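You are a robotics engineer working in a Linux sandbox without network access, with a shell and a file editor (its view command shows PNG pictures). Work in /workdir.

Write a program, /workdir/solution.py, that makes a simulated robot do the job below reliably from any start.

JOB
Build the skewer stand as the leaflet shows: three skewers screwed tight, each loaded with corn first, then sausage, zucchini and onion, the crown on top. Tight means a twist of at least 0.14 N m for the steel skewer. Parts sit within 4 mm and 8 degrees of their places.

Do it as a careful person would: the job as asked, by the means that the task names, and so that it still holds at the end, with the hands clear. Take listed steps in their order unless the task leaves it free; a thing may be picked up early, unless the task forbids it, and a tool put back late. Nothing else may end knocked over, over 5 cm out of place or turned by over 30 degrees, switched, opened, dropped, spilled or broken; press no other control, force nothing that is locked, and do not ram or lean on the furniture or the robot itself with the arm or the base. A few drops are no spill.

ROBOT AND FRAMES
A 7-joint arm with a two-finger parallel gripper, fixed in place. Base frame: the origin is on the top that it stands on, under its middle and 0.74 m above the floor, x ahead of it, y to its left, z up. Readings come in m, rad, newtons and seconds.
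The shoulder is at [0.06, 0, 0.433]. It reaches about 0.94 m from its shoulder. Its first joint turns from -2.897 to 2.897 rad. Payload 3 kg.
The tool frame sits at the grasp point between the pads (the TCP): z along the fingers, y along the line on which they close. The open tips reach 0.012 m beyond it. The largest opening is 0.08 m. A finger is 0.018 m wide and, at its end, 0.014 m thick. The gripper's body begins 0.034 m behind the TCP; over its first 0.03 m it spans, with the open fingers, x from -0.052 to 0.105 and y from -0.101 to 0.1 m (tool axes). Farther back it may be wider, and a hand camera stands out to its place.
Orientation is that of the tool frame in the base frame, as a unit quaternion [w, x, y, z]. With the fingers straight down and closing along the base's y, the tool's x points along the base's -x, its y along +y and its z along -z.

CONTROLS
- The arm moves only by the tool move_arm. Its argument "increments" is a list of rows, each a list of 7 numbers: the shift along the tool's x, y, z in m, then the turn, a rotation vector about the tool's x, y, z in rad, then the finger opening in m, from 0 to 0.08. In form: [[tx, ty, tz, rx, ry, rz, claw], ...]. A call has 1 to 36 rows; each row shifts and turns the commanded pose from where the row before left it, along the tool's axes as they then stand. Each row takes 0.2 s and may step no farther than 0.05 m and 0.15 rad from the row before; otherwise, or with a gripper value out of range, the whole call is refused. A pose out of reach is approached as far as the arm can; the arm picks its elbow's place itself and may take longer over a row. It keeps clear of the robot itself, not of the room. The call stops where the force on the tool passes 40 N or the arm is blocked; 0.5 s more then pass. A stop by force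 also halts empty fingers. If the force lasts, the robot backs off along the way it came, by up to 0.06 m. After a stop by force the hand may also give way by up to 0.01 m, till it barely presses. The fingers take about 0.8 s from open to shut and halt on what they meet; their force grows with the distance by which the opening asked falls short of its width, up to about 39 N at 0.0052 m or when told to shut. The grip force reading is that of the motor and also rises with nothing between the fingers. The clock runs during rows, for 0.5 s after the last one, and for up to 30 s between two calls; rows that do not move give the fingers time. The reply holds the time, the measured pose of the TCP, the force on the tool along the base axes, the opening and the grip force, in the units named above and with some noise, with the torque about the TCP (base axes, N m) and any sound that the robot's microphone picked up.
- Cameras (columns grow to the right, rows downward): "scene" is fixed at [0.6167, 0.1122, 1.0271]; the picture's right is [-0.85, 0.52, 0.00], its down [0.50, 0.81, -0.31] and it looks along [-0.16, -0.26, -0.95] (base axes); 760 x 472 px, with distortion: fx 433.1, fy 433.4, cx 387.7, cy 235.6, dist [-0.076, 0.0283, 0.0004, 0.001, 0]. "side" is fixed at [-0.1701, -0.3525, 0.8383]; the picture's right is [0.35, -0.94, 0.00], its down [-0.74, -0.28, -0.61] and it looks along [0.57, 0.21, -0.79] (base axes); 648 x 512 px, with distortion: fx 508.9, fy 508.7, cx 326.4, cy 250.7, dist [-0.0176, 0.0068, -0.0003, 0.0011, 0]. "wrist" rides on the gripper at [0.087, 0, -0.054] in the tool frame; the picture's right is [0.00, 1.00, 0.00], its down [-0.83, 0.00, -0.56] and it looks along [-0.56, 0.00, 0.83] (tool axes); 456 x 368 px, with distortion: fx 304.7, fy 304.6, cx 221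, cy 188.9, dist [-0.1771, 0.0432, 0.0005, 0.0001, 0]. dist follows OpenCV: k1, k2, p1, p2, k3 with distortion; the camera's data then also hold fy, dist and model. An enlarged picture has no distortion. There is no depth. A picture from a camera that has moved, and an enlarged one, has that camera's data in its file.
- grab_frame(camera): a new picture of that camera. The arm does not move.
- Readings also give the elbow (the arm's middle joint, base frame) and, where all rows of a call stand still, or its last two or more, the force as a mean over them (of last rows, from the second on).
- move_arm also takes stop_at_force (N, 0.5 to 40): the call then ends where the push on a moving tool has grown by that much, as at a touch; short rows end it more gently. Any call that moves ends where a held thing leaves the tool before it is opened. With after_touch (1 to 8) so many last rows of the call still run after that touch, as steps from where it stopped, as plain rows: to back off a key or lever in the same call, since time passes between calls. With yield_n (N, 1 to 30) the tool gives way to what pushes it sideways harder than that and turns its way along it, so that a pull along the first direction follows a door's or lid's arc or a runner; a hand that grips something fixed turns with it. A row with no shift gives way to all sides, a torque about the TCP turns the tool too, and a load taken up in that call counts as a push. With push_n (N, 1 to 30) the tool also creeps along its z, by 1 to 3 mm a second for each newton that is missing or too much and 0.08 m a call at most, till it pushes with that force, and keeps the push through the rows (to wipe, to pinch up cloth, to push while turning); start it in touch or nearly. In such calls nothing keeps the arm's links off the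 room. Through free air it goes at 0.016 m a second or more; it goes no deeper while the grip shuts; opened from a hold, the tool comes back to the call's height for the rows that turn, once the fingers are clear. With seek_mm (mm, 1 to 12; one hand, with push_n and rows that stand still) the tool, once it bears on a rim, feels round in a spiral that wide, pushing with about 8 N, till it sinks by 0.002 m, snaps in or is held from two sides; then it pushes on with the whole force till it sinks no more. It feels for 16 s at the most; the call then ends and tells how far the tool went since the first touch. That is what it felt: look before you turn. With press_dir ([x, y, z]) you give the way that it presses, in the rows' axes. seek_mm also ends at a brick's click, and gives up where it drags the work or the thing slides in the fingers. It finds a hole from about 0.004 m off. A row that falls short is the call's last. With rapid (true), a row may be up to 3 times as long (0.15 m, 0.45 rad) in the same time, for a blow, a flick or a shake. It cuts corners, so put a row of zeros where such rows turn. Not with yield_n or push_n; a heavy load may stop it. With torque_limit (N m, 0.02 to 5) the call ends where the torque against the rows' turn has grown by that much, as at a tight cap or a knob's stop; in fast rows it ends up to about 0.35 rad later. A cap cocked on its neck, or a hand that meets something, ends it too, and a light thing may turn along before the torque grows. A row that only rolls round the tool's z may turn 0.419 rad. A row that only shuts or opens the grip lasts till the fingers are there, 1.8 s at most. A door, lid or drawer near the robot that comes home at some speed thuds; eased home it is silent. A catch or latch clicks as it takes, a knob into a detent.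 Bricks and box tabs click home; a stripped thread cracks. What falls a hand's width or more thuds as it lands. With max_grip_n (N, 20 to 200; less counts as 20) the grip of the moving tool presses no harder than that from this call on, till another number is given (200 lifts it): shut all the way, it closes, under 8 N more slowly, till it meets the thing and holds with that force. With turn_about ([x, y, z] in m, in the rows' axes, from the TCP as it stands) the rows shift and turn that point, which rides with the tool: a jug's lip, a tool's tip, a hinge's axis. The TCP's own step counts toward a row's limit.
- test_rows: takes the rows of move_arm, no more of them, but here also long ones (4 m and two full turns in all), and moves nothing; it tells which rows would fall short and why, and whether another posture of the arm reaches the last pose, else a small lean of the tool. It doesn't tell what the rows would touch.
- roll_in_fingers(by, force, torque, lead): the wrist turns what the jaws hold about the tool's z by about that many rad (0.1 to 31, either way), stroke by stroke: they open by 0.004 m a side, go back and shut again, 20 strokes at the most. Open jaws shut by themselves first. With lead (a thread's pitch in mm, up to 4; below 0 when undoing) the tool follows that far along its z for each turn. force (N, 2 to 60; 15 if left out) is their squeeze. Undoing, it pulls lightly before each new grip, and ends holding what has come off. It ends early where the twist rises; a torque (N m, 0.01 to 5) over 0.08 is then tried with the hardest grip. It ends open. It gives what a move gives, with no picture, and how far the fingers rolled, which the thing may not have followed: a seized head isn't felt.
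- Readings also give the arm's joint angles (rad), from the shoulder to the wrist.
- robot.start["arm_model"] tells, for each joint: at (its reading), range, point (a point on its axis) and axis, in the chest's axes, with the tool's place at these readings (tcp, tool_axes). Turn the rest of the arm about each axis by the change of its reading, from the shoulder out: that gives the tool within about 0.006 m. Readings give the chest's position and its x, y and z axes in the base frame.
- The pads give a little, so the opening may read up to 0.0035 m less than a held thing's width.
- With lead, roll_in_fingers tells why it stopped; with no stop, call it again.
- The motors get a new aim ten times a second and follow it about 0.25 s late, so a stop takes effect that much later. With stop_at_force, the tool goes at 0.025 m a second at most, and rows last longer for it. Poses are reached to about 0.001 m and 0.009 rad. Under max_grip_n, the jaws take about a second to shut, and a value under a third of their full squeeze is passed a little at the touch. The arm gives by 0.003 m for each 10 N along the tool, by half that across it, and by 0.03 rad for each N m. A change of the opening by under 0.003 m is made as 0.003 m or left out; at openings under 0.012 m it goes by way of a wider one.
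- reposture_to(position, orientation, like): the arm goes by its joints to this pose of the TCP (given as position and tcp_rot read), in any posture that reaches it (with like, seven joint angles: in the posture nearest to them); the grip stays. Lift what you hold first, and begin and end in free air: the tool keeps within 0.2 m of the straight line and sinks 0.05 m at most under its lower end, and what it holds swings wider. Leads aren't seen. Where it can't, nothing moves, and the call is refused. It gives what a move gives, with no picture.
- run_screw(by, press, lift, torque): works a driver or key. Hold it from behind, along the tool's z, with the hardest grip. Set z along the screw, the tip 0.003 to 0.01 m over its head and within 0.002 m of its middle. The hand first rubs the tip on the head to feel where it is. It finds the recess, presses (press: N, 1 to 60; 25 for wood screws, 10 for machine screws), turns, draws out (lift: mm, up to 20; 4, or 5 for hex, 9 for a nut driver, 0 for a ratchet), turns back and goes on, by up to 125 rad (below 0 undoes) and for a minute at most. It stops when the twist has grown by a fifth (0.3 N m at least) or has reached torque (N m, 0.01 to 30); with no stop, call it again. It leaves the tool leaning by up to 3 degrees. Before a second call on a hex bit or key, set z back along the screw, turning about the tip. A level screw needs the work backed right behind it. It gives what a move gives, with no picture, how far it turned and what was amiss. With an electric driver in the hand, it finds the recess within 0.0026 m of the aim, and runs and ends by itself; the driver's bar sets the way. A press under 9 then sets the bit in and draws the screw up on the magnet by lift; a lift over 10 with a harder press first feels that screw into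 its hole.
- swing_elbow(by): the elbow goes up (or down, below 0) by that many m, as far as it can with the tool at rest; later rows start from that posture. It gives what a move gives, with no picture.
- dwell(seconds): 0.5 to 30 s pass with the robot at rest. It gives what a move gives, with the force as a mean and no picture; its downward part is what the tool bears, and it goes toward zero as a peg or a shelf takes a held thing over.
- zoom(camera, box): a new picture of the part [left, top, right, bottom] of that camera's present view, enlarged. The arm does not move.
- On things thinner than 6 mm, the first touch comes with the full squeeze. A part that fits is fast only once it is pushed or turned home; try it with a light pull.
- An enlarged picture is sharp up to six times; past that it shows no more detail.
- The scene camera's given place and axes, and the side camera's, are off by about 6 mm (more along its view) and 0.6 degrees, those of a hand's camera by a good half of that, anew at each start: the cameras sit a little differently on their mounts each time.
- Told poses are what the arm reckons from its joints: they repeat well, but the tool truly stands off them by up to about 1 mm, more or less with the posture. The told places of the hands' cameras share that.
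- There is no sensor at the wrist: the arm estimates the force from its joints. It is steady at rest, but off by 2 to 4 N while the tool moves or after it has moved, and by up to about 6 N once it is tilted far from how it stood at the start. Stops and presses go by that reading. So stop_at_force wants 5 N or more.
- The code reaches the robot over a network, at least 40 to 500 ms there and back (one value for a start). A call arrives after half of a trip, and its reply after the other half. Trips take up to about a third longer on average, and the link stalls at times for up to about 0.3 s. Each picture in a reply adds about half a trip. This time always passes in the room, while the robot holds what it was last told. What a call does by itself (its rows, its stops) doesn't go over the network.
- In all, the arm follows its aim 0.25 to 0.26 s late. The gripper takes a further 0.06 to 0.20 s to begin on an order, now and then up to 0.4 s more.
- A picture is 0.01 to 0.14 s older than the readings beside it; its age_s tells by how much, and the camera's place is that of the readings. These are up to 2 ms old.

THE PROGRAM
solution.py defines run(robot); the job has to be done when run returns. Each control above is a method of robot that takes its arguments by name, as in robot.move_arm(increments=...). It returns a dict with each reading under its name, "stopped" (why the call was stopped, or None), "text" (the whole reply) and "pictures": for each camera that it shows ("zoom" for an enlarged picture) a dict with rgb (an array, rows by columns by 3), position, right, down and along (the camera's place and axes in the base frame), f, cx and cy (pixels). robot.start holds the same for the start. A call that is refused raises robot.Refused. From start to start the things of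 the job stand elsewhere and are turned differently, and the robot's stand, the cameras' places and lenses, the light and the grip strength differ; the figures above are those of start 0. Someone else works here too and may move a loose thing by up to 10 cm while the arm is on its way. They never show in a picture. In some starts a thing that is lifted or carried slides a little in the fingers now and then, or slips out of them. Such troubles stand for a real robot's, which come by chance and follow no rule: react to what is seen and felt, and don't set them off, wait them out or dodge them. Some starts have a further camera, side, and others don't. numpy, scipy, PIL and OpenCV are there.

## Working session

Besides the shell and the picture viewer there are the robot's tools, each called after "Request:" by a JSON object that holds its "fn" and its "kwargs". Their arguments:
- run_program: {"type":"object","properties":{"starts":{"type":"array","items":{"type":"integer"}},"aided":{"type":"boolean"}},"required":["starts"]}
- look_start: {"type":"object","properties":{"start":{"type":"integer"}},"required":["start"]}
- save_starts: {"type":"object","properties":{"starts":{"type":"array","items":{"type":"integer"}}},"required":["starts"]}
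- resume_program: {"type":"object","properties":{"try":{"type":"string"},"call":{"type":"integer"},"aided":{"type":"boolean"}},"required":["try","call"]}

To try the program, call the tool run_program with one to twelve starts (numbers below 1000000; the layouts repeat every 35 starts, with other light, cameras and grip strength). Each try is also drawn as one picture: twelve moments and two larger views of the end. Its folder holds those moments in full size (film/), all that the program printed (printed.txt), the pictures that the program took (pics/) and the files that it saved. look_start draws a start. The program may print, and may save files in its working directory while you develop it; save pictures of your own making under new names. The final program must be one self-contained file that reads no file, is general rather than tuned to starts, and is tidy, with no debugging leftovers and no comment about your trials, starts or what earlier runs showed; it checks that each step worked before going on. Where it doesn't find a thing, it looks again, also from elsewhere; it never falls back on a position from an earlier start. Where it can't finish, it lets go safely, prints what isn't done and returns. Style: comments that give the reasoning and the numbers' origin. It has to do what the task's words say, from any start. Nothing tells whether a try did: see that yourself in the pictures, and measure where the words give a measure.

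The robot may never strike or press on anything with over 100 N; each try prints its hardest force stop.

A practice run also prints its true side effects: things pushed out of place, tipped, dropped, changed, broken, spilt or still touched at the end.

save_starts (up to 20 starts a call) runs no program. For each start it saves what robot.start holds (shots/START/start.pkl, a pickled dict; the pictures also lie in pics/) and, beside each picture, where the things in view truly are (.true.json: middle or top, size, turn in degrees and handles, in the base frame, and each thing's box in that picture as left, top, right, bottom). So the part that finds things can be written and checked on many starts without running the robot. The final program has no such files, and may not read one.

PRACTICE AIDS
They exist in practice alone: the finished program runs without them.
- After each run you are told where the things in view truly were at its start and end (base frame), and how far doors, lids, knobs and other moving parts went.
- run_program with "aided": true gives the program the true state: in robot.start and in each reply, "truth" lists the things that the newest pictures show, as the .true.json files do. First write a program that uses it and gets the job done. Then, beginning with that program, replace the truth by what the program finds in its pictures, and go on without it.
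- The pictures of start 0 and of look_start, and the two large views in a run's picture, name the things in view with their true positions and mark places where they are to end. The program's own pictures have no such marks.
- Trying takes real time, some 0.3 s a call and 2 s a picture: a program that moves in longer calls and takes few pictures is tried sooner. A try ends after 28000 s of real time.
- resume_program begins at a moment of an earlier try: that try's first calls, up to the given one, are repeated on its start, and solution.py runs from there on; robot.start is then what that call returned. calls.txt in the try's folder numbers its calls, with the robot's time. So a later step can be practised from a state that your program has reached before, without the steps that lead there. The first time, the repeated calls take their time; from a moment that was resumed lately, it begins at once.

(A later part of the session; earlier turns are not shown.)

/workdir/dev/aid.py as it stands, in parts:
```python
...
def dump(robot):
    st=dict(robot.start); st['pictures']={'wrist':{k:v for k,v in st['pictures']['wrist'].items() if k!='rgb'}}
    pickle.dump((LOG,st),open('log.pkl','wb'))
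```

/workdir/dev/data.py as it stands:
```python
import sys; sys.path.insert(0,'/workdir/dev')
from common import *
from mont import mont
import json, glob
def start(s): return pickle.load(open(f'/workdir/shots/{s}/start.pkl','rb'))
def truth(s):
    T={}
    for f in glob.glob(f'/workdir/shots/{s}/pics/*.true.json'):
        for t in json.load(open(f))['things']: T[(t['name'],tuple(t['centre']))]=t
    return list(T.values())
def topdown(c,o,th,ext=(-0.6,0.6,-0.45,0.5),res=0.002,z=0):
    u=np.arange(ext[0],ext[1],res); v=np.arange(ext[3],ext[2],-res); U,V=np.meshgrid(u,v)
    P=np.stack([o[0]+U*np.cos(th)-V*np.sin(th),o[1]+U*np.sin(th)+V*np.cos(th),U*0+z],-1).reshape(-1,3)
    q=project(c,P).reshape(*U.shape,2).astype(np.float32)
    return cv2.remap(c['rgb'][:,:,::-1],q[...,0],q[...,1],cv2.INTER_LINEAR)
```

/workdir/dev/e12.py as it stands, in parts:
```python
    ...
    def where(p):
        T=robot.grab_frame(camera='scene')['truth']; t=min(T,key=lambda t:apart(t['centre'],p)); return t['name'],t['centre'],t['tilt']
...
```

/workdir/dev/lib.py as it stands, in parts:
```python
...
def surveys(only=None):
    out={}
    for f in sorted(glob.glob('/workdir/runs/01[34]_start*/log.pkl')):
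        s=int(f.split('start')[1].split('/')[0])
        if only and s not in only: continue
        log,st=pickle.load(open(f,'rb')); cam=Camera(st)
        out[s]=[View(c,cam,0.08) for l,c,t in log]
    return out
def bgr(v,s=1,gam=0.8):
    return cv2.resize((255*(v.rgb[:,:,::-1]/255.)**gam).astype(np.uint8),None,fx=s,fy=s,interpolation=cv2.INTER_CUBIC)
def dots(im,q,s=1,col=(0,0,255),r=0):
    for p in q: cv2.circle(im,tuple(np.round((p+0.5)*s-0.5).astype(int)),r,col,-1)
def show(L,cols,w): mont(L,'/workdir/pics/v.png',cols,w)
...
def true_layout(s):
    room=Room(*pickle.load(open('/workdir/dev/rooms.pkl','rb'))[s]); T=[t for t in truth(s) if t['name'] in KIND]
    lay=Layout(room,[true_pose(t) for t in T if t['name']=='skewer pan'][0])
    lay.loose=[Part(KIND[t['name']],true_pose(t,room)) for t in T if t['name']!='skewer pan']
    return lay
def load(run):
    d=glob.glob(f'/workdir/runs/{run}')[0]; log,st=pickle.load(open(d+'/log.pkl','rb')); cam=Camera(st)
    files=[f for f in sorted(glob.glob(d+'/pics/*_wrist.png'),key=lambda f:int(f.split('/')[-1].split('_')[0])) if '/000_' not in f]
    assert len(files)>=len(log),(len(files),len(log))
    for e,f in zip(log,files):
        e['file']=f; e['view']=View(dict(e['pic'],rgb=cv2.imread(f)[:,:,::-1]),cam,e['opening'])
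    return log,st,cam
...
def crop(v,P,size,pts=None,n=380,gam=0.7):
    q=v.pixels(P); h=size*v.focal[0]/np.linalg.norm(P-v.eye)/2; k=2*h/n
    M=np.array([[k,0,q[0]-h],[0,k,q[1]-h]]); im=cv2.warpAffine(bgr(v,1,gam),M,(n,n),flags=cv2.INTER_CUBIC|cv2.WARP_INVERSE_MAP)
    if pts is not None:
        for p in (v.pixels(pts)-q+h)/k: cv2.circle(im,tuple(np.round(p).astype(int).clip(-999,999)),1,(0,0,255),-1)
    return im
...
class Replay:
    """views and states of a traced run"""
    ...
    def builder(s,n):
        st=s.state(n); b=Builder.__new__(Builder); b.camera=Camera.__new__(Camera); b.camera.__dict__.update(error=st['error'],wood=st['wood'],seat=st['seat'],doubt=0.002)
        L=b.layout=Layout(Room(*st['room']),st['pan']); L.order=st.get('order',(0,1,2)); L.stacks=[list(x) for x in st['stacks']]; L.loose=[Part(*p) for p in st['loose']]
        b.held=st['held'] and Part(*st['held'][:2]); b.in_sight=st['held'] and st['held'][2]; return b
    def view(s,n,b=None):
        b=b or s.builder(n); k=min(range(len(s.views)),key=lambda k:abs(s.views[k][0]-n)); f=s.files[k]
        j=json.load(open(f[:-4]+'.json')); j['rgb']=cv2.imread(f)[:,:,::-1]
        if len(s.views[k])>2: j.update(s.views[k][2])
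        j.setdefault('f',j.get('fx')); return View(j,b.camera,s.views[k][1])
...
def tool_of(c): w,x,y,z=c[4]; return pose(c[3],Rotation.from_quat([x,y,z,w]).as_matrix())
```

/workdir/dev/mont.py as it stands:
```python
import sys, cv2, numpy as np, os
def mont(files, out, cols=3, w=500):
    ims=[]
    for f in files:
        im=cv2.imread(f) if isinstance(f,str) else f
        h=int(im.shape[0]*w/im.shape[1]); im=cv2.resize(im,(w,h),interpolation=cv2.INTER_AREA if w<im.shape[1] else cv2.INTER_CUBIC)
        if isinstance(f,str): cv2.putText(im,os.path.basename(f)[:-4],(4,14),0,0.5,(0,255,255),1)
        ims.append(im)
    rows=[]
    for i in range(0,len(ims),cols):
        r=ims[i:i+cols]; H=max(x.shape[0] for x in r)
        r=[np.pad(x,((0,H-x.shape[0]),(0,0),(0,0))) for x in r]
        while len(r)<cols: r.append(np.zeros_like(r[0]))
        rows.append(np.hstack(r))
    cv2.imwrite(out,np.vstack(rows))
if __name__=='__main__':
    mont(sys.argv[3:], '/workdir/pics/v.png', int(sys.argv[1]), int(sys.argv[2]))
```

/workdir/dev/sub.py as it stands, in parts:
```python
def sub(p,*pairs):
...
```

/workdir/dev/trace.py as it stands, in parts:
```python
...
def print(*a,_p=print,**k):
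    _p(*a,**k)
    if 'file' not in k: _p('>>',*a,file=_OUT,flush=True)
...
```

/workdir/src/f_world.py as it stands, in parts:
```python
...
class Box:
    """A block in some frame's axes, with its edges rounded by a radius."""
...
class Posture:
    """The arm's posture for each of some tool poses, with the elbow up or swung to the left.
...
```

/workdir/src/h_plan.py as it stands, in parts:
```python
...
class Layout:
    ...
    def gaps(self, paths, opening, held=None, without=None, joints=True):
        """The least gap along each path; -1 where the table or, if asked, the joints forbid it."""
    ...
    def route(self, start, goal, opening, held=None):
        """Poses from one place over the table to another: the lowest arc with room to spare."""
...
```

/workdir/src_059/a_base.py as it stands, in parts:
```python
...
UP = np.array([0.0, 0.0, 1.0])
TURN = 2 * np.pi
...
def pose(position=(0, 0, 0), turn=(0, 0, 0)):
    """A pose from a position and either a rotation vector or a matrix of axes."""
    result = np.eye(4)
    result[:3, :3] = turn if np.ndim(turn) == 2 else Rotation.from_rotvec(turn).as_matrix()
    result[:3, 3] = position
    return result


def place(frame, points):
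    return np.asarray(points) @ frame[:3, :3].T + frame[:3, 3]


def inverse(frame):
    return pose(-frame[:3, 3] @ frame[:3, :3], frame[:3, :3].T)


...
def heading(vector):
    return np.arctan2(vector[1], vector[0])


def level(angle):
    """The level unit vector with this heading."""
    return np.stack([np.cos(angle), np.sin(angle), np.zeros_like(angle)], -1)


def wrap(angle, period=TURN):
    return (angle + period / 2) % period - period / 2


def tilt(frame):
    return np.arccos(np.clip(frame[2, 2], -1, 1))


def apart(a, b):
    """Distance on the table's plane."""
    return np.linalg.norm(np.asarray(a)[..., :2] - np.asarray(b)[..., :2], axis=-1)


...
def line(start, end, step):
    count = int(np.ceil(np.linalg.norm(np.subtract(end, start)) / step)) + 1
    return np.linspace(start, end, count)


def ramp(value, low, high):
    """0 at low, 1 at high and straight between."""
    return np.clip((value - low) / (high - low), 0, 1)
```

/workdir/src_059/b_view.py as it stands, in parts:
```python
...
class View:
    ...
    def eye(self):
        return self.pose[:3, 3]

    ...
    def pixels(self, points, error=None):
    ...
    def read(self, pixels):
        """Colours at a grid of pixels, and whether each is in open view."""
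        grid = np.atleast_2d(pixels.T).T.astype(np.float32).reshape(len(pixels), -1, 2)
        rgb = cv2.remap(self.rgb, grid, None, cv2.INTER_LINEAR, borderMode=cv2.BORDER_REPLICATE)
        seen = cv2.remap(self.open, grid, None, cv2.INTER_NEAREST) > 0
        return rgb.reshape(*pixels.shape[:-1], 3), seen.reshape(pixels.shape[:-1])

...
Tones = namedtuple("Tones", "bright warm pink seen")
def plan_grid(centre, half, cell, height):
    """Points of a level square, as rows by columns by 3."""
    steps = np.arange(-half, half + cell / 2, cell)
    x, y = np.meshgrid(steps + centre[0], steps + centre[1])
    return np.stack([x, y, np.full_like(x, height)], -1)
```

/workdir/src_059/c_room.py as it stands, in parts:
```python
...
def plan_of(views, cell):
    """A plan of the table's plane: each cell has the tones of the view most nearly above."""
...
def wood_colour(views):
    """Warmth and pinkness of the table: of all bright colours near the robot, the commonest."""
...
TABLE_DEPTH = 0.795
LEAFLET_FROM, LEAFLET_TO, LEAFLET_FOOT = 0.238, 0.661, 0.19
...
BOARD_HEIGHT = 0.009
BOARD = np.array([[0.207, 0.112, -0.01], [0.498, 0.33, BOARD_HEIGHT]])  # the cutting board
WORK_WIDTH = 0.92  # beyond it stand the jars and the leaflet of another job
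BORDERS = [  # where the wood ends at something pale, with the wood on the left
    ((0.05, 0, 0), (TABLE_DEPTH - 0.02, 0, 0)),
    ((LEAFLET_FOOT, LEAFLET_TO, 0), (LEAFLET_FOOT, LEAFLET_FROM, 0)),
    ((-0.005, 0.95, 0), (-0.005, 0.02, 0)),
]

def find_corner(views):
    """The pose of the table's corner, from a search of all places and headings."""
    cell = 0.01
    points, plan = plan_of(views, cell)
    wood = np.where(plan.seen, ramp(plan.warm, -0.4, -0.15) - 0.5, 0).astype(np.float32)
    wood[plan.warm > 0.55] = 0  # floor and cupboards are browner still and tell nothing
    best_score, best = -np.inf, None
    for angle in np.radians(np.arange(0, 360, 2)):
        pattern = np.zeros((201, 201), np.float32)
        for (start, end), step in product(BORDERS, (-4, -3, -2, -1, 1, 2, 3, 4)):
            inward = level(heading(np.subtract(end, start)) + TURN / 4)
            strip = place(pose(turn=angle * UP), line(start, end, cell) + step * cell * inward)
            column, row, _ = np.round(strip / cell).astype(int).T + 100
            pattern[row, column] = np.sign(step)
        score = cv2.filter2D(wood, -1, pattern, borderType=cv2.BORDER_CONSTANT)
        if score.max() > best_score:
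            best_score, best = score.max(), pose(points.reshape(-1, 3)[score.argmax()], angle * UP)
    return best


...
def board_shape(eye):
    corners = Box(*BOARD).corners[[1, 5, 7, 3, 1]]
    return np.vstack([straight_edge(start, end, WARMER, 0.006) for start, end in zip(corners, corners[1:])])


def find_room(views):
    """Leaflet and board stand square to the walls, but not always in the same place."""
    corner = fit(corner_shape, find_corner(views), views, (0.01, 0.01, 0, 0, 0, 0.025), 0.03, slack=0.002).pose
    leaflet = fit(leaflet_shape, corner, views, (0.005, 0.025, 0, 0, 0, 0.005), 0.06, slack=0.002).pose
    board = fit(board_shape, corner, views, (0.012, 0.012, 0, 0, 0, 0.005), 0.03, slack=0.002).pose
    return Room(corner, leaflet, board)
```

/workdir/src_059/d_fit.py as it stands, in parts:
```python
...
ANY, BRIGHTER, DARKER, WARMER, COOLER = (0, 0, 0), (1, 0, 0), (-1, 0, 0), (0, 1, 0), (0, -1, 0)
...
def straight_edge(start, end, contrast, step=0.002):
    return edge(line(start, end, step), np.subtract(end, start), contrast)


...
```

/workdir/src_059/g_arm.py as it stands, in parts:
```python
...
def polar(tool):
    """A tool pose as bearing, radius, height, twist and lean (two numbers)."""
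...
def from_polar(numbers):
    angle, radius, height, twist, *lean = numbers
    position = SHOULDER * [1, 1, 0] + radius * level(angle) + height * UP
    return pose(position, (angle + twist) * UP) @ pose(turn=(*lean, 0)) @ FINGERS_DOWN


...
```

View /workdir/runs/064_start104/film.png

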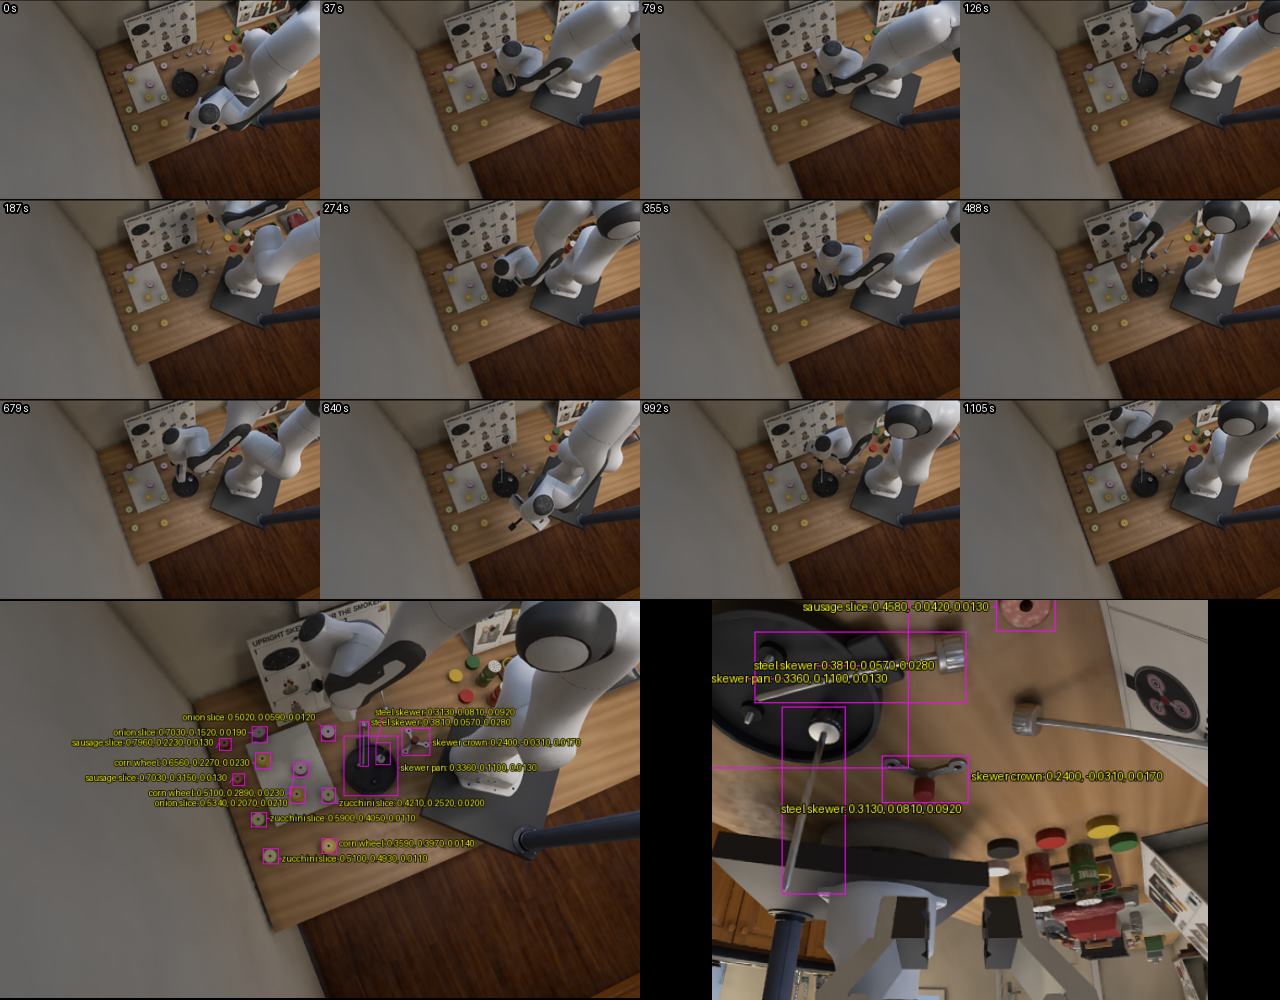

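```bash
cd /workdir/dev; cat > t98.py <<'EOF'
from lib import *
for run in ('064_start100','064_start104','064_start105','064_start111'):
    R=Replay(run)
    for k,c in enumerate(R.calls):
        if c[9] and 'left the tool' in c[9]:
            print(run)
            for d in R.calls[k-4:k+2]:
                if d[3] is None: print('   ',d[0],d[2]); continue
                print('   ',d[0],'%.1f'%d[1],d[2],np.round(d[3],3),'lean %.2f'%(np.pi-tilt(tool_of(d))),'o',d[8],'F',d[6],(d[9] or '')[:20])
EOF
python3 t98.py; diff ../src_059/j_hand.py ../src/j_hand.py | head -80
```

```text
064_start100
    63 grab_frame
    64 104.8 move_arm [ 0.141 -0.335  0.136] lean 0.15 o 0.024 F [1.3, -2.2, 1.9] 
    65 106.0 move_arm [ 0.141 -0.335  0.136] lean 0.15 o 0.0057 F [1.2, -2.2, 1.4] 
    66 grab_frame
    67 107.5 move_arm [ 0.141 -0.344  0.192] lean 0.16 o 0.0 F [0.9, -2.2, 0.3] stopped in row 4: th
    68 108.6 move_arm [ 0.141 -0.344  0.192] lean 0.16 o 0.018 F [1.1, -2.1, 0.3] 
064_start100
    226 461.6 move_arm [ 0.015 -0.306  0.136] lean 0.30 o 0.0056 F [0.2, -1.0, 2.4] 
    227 grab_frame
    228 463.7 move_arm [ 0.015 -0.328  0.21 ] lean 0.30 o 0.0056 F [0.7, -0.1, 1.0] 
    229 test_rows
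    230 467.2 move_arm [ 0.165 -0.379  0.331] lean 0.30 o 0.0 F [1.2, 1.1, -0.6] stopped in row 14: t
    231 468.3 move_arm [ 0.165 -0.379  0.331] lean 0.30 o 0.018 F [1.4, 0.7, -0.1] 
064_start104
    69 116.6 move_arm [ 0.381 -0.089  0.136] lean 0.45 o 0.0057 F [0.1, 1.8, -0.4] 
    70 grab_frame
    71 118.8 move_arm [ 0.416 -0.094  0.21 ] lean 0.45 o 0.0057 F [-1.4, 1.5, -1.7] 
    72 test_rows
    73 121.1 move_arm [ 0.385 -0.005  0.331] lean 0.45 o 0.0 F [-0.1, -0.5, 0.6] stopped in row 7: th
    74 122.4 move_arm [ 0.385 -0.005  0.331] lean 0.45 o 0.0179 F [-0.3, -0.1, 0.0] 
064_start104
    198 grab_frame
    199 436.1 move_arm [ 0.269 -0.15   0.136] lean 0.45 o 0.0242 F [-1.8, 1.9, -1.3] 
    200 437.2 move_arm [ 0.269 -0.15   0.136] lean 0.45 o 0.0057 F [-2.0, 1.6, -1.4] 
    201 grab_frame
    202 438.8 move_arm [ 0.292 -0.164  0.19 ] lean 0.45 o 0.0 F [-0.9, 2.1, -1.6] stopped in row 4: th
    203 440.2 move_arm [ 0.292 -0.164  0.19 ] lean 0.45 o 0.0179 F [-0.9, 2.3, -1.8] 
064_start104
    244 512.8 move_arm [ 0.282 -0.156  0.136] lean 0.45 o 0.0057 F [1.1, 2.7, 0.5] 
    245 grab_frame
    246 515.0 move_arm [ 0.316 -0.146  0.21 ] lean 0.45 o 0.0057 F [-0.6, 1.8, 0.5] 
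    247 test_rows
    248 517.3 move_arm [ 0.35  -0.033  0.332] lean 0.46 o 0.0 F [-0.9, 0.7, 0.1] stopped in row 8: th
    249 518.4 move_arm [ 0.35  -0.033  0.332] lean 0.46 o 0.0179 F [-1.0, 0.4, -0.4] 
064_start105
    207 grab_frame
    208 486.1 move_arm [ 0.08  -0.401  0.136] lean 0.01 o 0.0246 F [0.1, -0.7, -1.1] 
    209 487.4 move_arm [ 0.08  -0.401  0.136] lean 0.00 o 0.0055 F [0.6, -0.5, -1.8] 
    210 grab_frame
    211 489.2 move_arm [ 0.08  -0.4    0.193] lean 0.00 o 0.0 F [-0.6, 0.5, 1.9] stopped in row 4: th
    212 490.5 move_arm [ 0.08  -0.4    0.193] lean 0.00 o 0.0179 F [-0.3, 0.4, 2.1] 
064_start111
    128 234.1 move_arm [ 0.015 -0.418  0.136] lean 0.00 o 0.0056 F [-2.1, -2.0, -3.2] 
    129 grab_frame
    130 236.1 move_arm [ 0.016 -0.417  0.21 ] lean 0.00 o 0.0056 F [-1.5, -1.0, -5.1] 
    131 test_rows
    132 238.5 move_arm [ 0.066 -0.422  0.331] lean 0.00 o 0.0 F [-2.7, -2.7, -2.1] stopped in row 9: th
    133 239.5 move_arm [ 0.066 -0.422  0.331] lean 0.00 o 0.0181 F [-2.7, -3.0, -2.1] 
4a5
> FOOD_GRIP, FULL_GRIP = 20, 200  # N; the gentlest that the robot offers, and no limit
36a38,46
>     def reach_down(self, plans, what):
>         """Put the open fingers round something, by the best of these plans. Returns that one."""
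>         plan = self.first_in_reach(plans, f"grip {what}")
>         self.arm.opening = plan.opening
>         self.travel(plan.path[-1])
>         self.way_out = plan.path
>         self.move(plan.path[::-1], stop_at_force=TOUCH + 2)
>         return plan
> 
70c80
<         if pull is None or not self.layout.plan_drag(part, pull, self.arm.tool):
---
>         if pull is None:
73c83
<         self.move([shifted(plan.path[0], 0.005 * UP)])
---
>         self.move([shifted(plan.path[0], 0.005 * UP)], stop_at_force=TOUCH)
87c97
<         self.arm.grip(0.0, max_grip_n=20 if part.kind in FOODS else 200)  # food gets the gentlest grip
---
>         self.arm.grip(0.0, max_grip_n=FOOD_GRIP if part.kind in FOODS else FULL_GRIP)
115c125
<         if now.support < 0.3 or slide > 0.002:
---
>         if now.support < (0.48 if self.held.kind in FOODS else 0.3) or slide > 0.002:  # steel shows few edges
143a154,169
>     def find(self, kind, count, first=()):
>         """Search till so many loose parts of a kind are known. A slice that has fallen askew is laid flat."""
>         self.arm.opening = 0.08
>         if self.search({kind: count}, first) or kind not in FOODS:
>             return
>         fallen = self.search_fallen(kind, first)
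>         if fallen:
>             self.layout.loose = [part for part in self.layout.loose if apart(part.spot, fallen.spot) > 0.03]
>             plan = self.reach_down(self.layout.plan_pick_up(fallen, self.arm.tool), f"the fallen {kind}")
>             self.arm.grip(0.0, max_grip_n=FOOD_GRIP)
>             self.held = Part(kind, plan.work)
>             if not self.gripping():
>                 raise Setback(f"the fallen {kind} is not between the fingers")
>             self.withdraw()
>             self.set_down()
> 
176,177c202,204
<             self.arm.opening = 0.08
<             self.search({held.kind: len(self.sure_of(held.kind)) + 1}, [below])
---
>             self.find(held.kind, self.layout.missing(held.kind), [below])
>         elif self.surveyed and not held:
>             self.notice(self.look())
```

```bash
cd /workdir/dev; cat > t99.py <<'EOF'
from lib import *
L=[]
for run,P,n0 in (('064_start100',(0.16,-0.40,0.01),231),('064_start104',(0.39,0.04,0.02),74),('064_start104',(0.35,-0.1,0.01),249),('064_start111',(0.13,-0.44,0.01),133)):
    R=Replay(run); b=R.builder(n0+5); P=np.array(P); C=[]
    for n,*_ in R.views:
        if n0<n<n0+130:
            v=R.view(n,b); q=v.pixels(P)
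            if 70<q[0]<386 and 60<q[1]<290 and (P-v.eye)@v.pose[:3,2]>0 and np.linalg.norm(v.eye-P)<0.5: C.append((n,v))
    C=[C[k] for k in np.linspace(0,len(C)-1,4).astype(int)]; print(run,[c[0] for c in C])
    L+=[crop(v,P,0.26,n=320) for n,v in C]
show(L,4,320)
EOF
python3 t99.py
```

```text
064_start100 [233, 259, 326, 357]
064_start104 [76, 93, 113, 192]
064_start104 [251, 296, 337, 376]
064_start111 [135, 171, 238, 261]
```

View /workdir/pics/v.png

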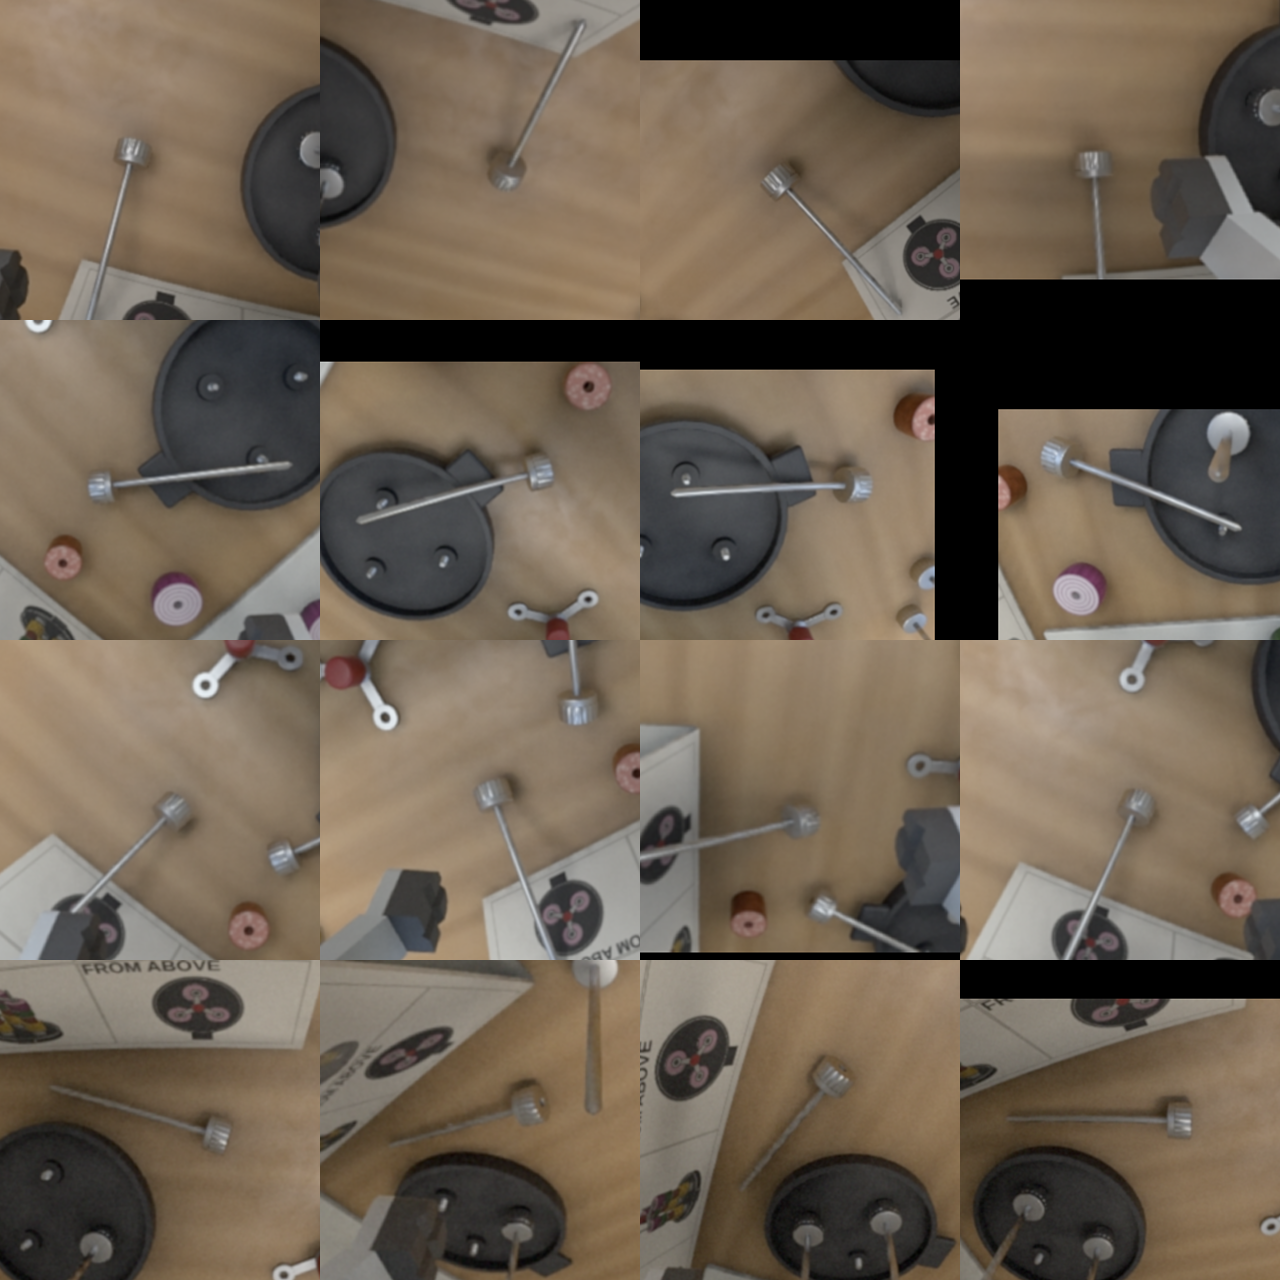

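```bash
cd /workdir/dev; cat > t100.py <<'EOF'
from lib import *
R=Replay('064_start107'); b=R.builder(10**6); TL=true_layout(2)
print('corner',b.layout.room.corner[:2,3],heading(b.layout.room.corner[:3,0]),TL.room.corner[:2,3],heading(TL.room.corner[:3,0]),'wood',b.camera.wood)
print([v[0] for v in R.views])
b.camera.error=np.eye(4); b.camera.doubt=0.005
V=[R.view(n,b) for n,*_ in R.views[:11]]
for k in (7,11):
    c=find_corner(V[:k]); print(k,c[:2,3],heading(c[:3,0]))
points,plan=plan_of(V[:11],0.004)
im=np.uint8(np.clip(plan.warm*200+128,0,255))*plan.seen; im=cv2.cvtColor(im.astype(np.uint8),cv2.COLOR_GRAY2BGR)
for room,col in ((b.layout.room,(0,0,255)),(TL.room,(0,255,0))):
    for s,e in BORDERS:
        q=(place(room.corner,line(s,e,0.02))[:,:2]-points[0,0,:2])/0.004; dots(im,q,col=col,r=1)
show([im]+[bgr(v) for v in V],4,400)
EOF
python3 t100.py
```

```text
corner [ 0.0937 -0.1611] -1.1956775375287552 [1.0013 0.1002] 2.3556862186718615 wood [ 0.6203 -0.0925]
[4, 7, 10, 13, 16, 19, 22, 25, 29, 33, 37, 39, 40, 41, 42, 43, 44, 45, 46, 47, 48, 49, 50, 51, 52]
7 [1.   0.11] 2.3736477827122884
11 [1.   0.11] 2.3736477827122884
```

View /workdir/pics/v.png

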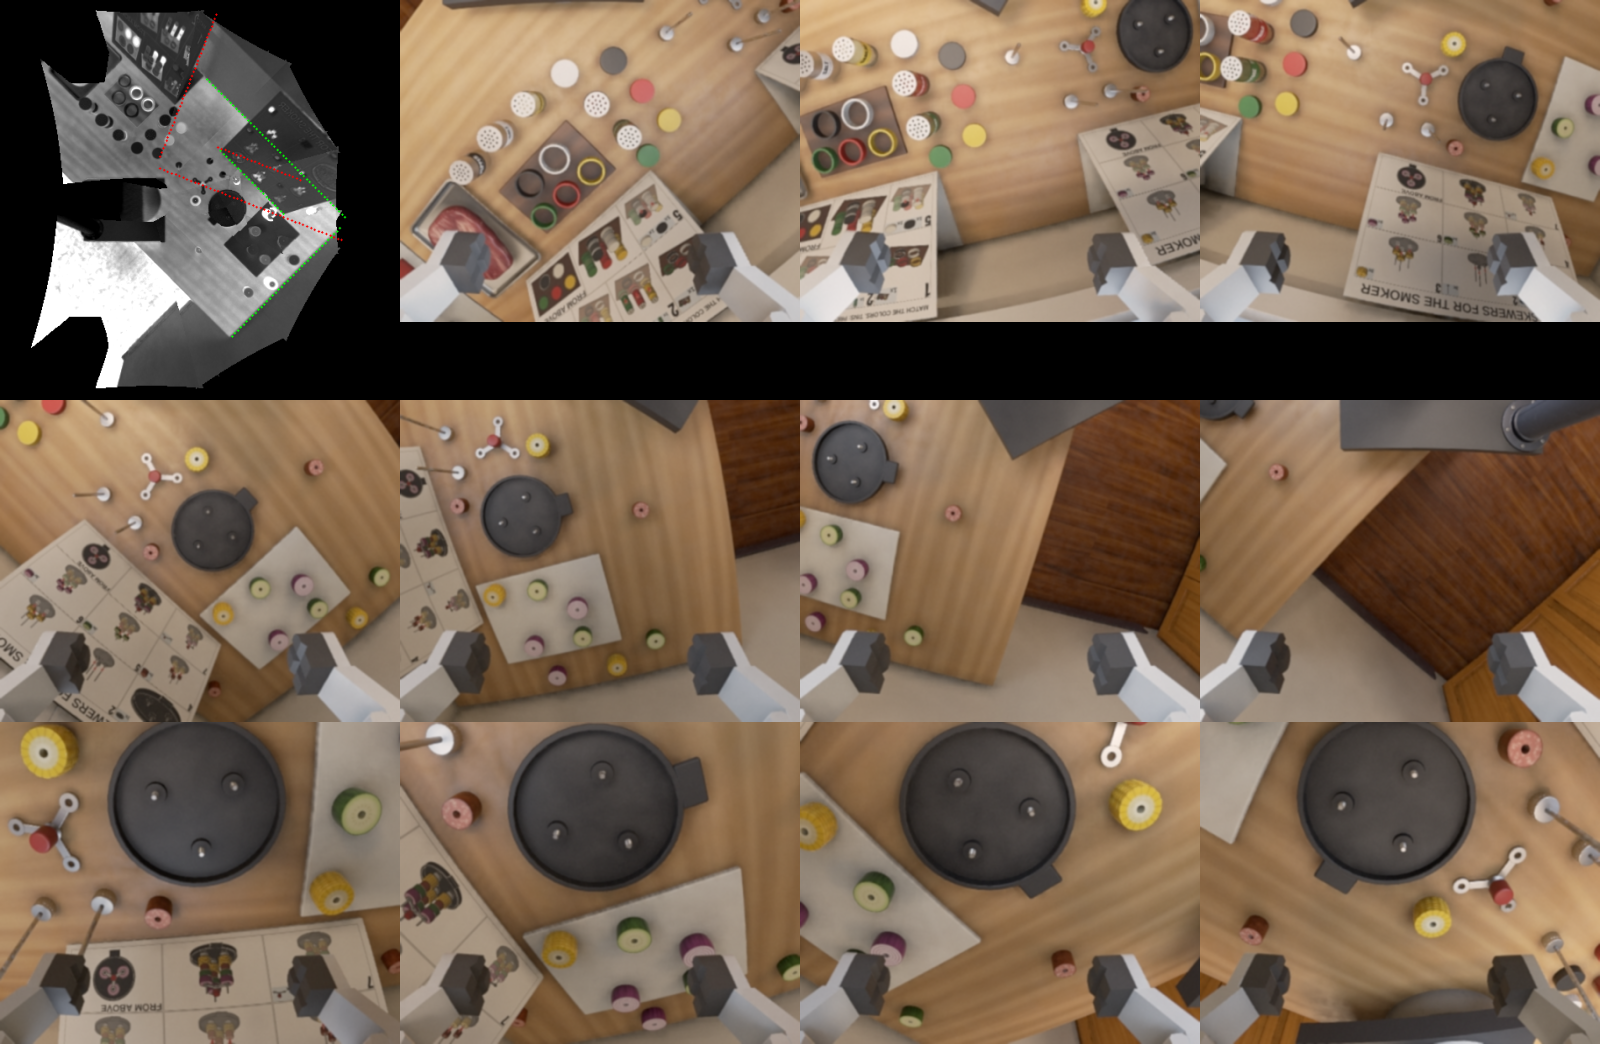

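```bash
cd /workdir/dev; cat > t101.py <<'EOF'
from lib import *
out={}
for d in sorted(glob.glob('/workdir/runs/0[3-6]*_start*')):
    name=d.split('/')[-1]; s=int(name.split('start')[1])
    if s in out: continue
    try:
        R=Replay(name)
        if R.views[0][0]>6 or len(R.views[0])<3 or 'surveyed' not in open(d+'/trace.txt').read(): continue
        b=R.builder(10**6); b.camera.error=np.eye(4); b.camera.doubt=0.005
        V=[R.view(n,b) for n,*_ in R.views[:7]]
    except Exception as e: continue
    b.camera.wood=wood_colour(V); out[s]=(plan_of(V,0.01)[1],true_layout(s%35).room.corner)
for s,V in surveys().items():
    if s not in out:
        V[0].camera.wood=wood_colour(V[:7]); out[s]=(plan_of(V[:7],0.01)[1],true_layout(s%35).room.corner)
pickle.dump({s:(tuple(p),c) for s,(p,c) in out.items()},open('plans.pkl','wb')); print(len(out),sorted(out))
EOF
python3 t101.py; cat > t102.py <<'EOF'
from lib import *
D=pickle.load(open('plans.pkl','rb')); cell=0.01; points=plan_grid((0.3,0.0),0.95,cell,0.0)
rows=[]
for s,(p,c) in sorted(D.items()):
    p=Tones(*p); loc=place(inverse(c),points); x,y=loc[...,0],loc[...,1]
    f=lambda m:np.median(p.warm[m&p.seen]) if (m&p.seen).any() else np.nan
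    o=place(inverse(c),np.zeros(3))
    rows.append((s,f((x>0.1)&(x<0.75)&(y>0.01)&(y<0.05)),f((x>0.1)&(x<0.75)&(y<-0.01)&(y>-0.05)),f((x>0.2)&(x<0.24)&(y>0.25)&(y<0.65)),f((x>0.14)&(x<0.18)&(y>0.25)&(y<0.65)),f((x>0.01)&(x<0.05)&(y>0.7)&(y<0.95)),f((x<-0.01)&(x>-0.05)&(y>0.7)&(y<0.95)),f((x>0.25)&(x<0.45)&(y>0.13)&(y<0.31)),o[0],o[1],np.degrees(heading(c[:3,0]))))
A=np.array(rows); print('s, side in/out, leaflet in/out, back in/out, board, origin x y, heading'); print(np.nanpercentile(A,[0,5,50,95,100],axis=0).round(2)); print(A[A[:,0]==107].round(2))
EOF
python3 t102.py
```

```text
70 [0, 1, 2, 3, 5, 8, 15, 16, 17, 18, 19, 20, 21, 22, 23, 24, 25, 27, 28, 30, 31, 32, 33, 34, 35, 36, 37, 38, 39, 42, 43, 45, 46, 50, 51, 52, 53, 54, 55, 56, 57, 58, 59, 60, 61, 62, 63, 64, 65, 66, 67, 68, 69, 70, 71, 93, 94, 97, 100, 101, 102, 103, 104, 105, 106, 107, 108, 109, 110, 111]
s, side in/out, leaflet in/out, back in/out, board, origin x y, heading
[[   0.      0.07   -0.47   -0.22   -0.49    0.09   -0.38   -0.54    0.54    0.63 -179.86]
 [   3.9     0.1    -0.45   -0.09   -0.47    0.11   -0.34   -0.53    0.59    0.68  -58.55]
 [  51.5     0.14   -0.4    -0.02   -0.43    0.16   -0.3    -0.5     0.69    0.78   90.04]
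 [ 107.55    0.2    -0.34    0.04   -0.38    0.24   -0.22   -0.45    0.69    0.83  135.27]
 [ 111.      0.29   -0.27    0.08   -0.31    0.26   -0.19   -0.37    0.69    0.83  179.72]]
[[107.     0.29  -0.27  -0.03  -0.31   0.18  -0.19  -0.37   0.64   0.78 134.97]]
```

```bash
cd /workdir/dev; cat > t103.py <<'EOF'
from lib import *
D=pickle.load(open('plans.pkl','rb')); cell=0.01; points=plan_grid((0.3,0.0),0.95,cell,0.0)
angles=np.radians(np.arange(0,360,2)); pats=[]; ok=[]
for angle in angles:
    pattern=np.zeros((201,201),np.float32)
    for (start,end),step in product(BORDERS,(-4,-3,-2,-1,1,2,3,4)):
        inward=level(heading(np.subtract(end,start))+TURN/4)
        strip=place(pose(turn=angle*UP),line(start,end,cell)+step*cell*inward)
        column,row,_=np.round(strip/cell).astype(int).T+100; pattern[row,column]=np.sign(step)
    pats.append(pattern); o=-points@pose(turn=angle*UP)[:3,:3]; ok.append((o[...,0]>0.3)&(o[...,0]<0.9)&(o[...,1]>0.3)&(o[...,1]<1.3))
ok=np.array(ok); res={}
for s,(p,c) in sorted(D.items()):
    p=Tones(*p); near=(abs(wrap(angles-heading(c[:3,0])))<0.12)[:,None,None]&(apart(points,c[:3,3])<0.1)
    for name,(lo,hi) in dict(old=(-0.4,-0.15),b=(-0.3,-0.05),c=(-0.25,0.0),d=(-0.3,0.05)).items():
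        wood=np.where(p.seen,ramp(p.warm,lo,hi)-0.5,0).astype(np.float32); wood[p.warm>0.55]=0
        S=np.array([cv2.filter2D(wood,-1,q,borderType=cv2.BORDER_CONSTANT) for q in pats]); t=S[near].max()
        k=np.unravel_index(np.where(near,S,-1e9).argmax(),S.shape); err=apart(points[k[1:]],c[:3,3])
        res.setdefault(name,[]).append((S[~near].max()/t,S[~near&ok].max()/t,err,abs(wrap(angles[k[0]]-heading(c[:3,0])))))
for k,v in res.items(): print(k); print(np.percentile(v,[50,90,100],axis=0).round(3))
EOF
python3 t103.py
```

```text
old
[[0.797 0.741 0.01  0.004]
 [0.889 0.852 0.016 0.018]
 [0.968 0.967 0.024 0.026]]
b
[[0.773 0.66  0.01  0.004]
 [0.868 0.756 0.016 0.018]
 [0.932 0.822 0.024 0.026]]
c
[[0.772 0.642 0.01  0.004]
 [0.883 0.724 0.016 0.018]
 [0.948 0.817 0.024 0.026]]
d
[[0.766 0.639 0.01  0.004]
 [0.87  0.729 0.016 0.018]
 [0.948 0.802 0.024 0.026]]
```

```bash
cd /workdir/dev; cat > t103.py <<'EOF'
from lib import *
D=pickle.load(open('plans.pkl','rb')); cell=0.01; points=plan_grid((0.3,0.0),0.95,cell,0.0)
angles=np.radians(np.arange(0,360,2)); ok=[]
rim=Box(*BOARD).corners[[1,3,7,5,1]]; BB=list(zip(rim,rim[1:]))
def patterns(B,steps):
    pats=[]
    for angle in angles:
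        pattern=np.zeros((201,201),np.float32)
        for (start,end),step in product(B,steps):
            inward=level(heading(np.subtract(end,start))+TURN/4)
            strip=place(pose(turn=angle*UP),line(start,end,cell)+step*cell*inward)
            column,row,_=np.round(strip/cell).astype(int).T+100; pattern[row,column]=np.sign(step)
        pats.append(pattern)
    return pats
for angle in angles: o=-points@pose(turn=angle*UP)[:3,:3]; ok.append((o[...,0]>0.3)&(o[...,0]<0.9)&(o[...,1]>0.3)&(o[...,1]<1.3))
st=(-4,-3,-2,-1,1,2,3,4); P=dict(board=patterns(BORDERS+BB,st),board2=patterns(BORDERS[:2]+BB,st))
ok=np.array(ok); res={}
for s,(p,c) in sorted(D.items()):
    p=Tones(*p); near=(abs(wrap(angles-heading(c[:3,0])))<0.12)[:,None,None]&(apart(points,c[:3,3])<0.1)
    for name,pats in P.items():
      for lo,hi in ((-0.3,-0.05),(-0.3,0.05)):
        wood=np.where(p.seen,ramp(p.warm,lo,hi)-0.5,0).astype(np.float32); wood[p.warm>0.55]=0
        S=np.array([cv2.filter2D(wood,-1,q,borderType=cv2.BORDER_CONSTANT) for q in pats]); t=S[near].max()
        k=np.unravel_index(np.where(near,S,-1e9).argmax(),S.shape); err=apart(points[k[1:]],c[:3,3])
        res.setdefault((name,lo,hi),[]).append((S[~near].max()/t,S[~near&ok].max()/t,err,abs(wrap(angles[k[0]]-heading(c[:3,0])))))
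for k,v in res.items(): print(k); print(np.percentile(v,[50,90,100],axis=0).round(3))
EOF
python3 t103.py
```

```text
('board', -0.3, -0.05)
[[0.587 0.587 0.009 0.004]
 [0.621 0.621 0.016 0.018]
 [0.67  0.67  0.023 0.034]]
('board', -0.3, 0.05)
[[0.586 0.585 0.009 0.004]
 [0.618 0.618 0.015 0.018]
 [0.665 0.665 0.02  0.026]]
('board2', -0.3, -0.05)
[[0.646 0.646 0.008 0.004]
 [0.698 0.698 0.013 0.019]
 [0.719 0.719 0.03  0.026]]
('board2', -0.3, 0.05)
[[0.651 0.651 0.008 0.004]
 [0.703 0.703 0.014 0.019]
 [0.732 0.732 0.022 0.031]]
```

```bash
cd /workdir; cat > /tmp/p.py <<'EOF'
import sys; sys.path.insert(0,'dev')
from sub import sub
sub('src/c_room.py',
("BORDERS = [","def find_corner"),
'''BOARD_RIM = np.array(list(product(*BOARD.T[:2], [BOARD_HEIGHT])))[[0, 1, 3, 2, 0]]
BORDERS = [  # where the wood ends at something pale, with the wood on the left
    ((0.05, 0, 0), (TABLE_DEPTH - 0.02, 0, 0)),
    ((LEAFLET_FOOT, LEAFLET_TO, 0), (LEAFLET_FOOT, LEAFLET_FROM, 0)),
    ((-0.005, 0.95, 0), (-0.005, 0.02, 0)),
    *zip(BOARD_RIM, BOARD_RIM[1:]),
]


''',
"ramp(plan.warm, -0.4, -0.15) - 0.5","ramp(plan.warm, -0.3, 0.05) - 0.5",
('''    corners = Box(*BOARD).corners''',"def find_room"),
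'''    return np.vstack([straight_edge(end, start, WARMER, 0.006) for start, end in BORDERS[3:]])


''')
EOF
python3 /tmp/p.py; cd dev; cat > t104.py <<'EOF'
from lib import *
print(BOARD_RIM, Box(*BOARD).corners[[1,3,7,5,1]])
R=Replay('064_start107'); b=R.builder(10**6); TL=true_layout(2)
V=[R.view(n,b) for n,*_ in R.views[:11]]; room=find_room(V)
print(room.corner[:2,3],TL.room.corner[:2,3],[f[:2,3] for f in room.frames],[f[:2,3] for f in TL.room.frames])
R=Replay('064_start104'); b=R.builder(10**6); c=[c for c in R.calls if c[3] is not None][-1]; T=tool_of(c); print(c[:9]); print(polar(T))
angle,_,_,twist,_,_=polar(T); goal=from_polar([angle,0.4,0.4,twist,0,0]); L=b.layout
print(L.gaps(np.array([[T],[goal]]),c[8],joints=False),L.gaps(np.array([[T],[goal]]),c[8]),L.route(T,goal,c[8]).gap,Posture(goal[None]).twist)
EOF
python3 t104.py
```

```text
[[0.207 0.112 0.009]
 [0.207 0.33  0.009]
 [0.498 0.33  0.009]
 [0.498 0.112 0.009]
 [0.207 0.112 0.009]] [[0.207 0.112 0.009]
 [0.207 0.33  0.009]
 [0.498 0.33  0.009]
 [0.498 0.112 0.009]
 [0.207 0.112 0.009]]
[1.0045 0.0996] [1.0013 0.1002] [array([1.0047, 0.1001]), array([0.9997, 0.0973])] [array([1.0047, 0.0996]), array([0.9978, 0.0978])]
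(508, 1104.7, 'move_arm', [0.4414, -0.0014, 0.2108], [0.028, 0.967, 0.13, -0.218], [0.475, 0.173, -0.433, 2.484, -0.031, 0.932, -3.355], [0.1, 1.9, -0.5], [-0.19, -0.07, 0.13], 0.0179)
[-0.0037  0.3814  0.2108  3.4125 -0.0026 -0.4431]
[0.03 0.03] [ 0.03 -1.  ] -1.0 [-2.8707]
```

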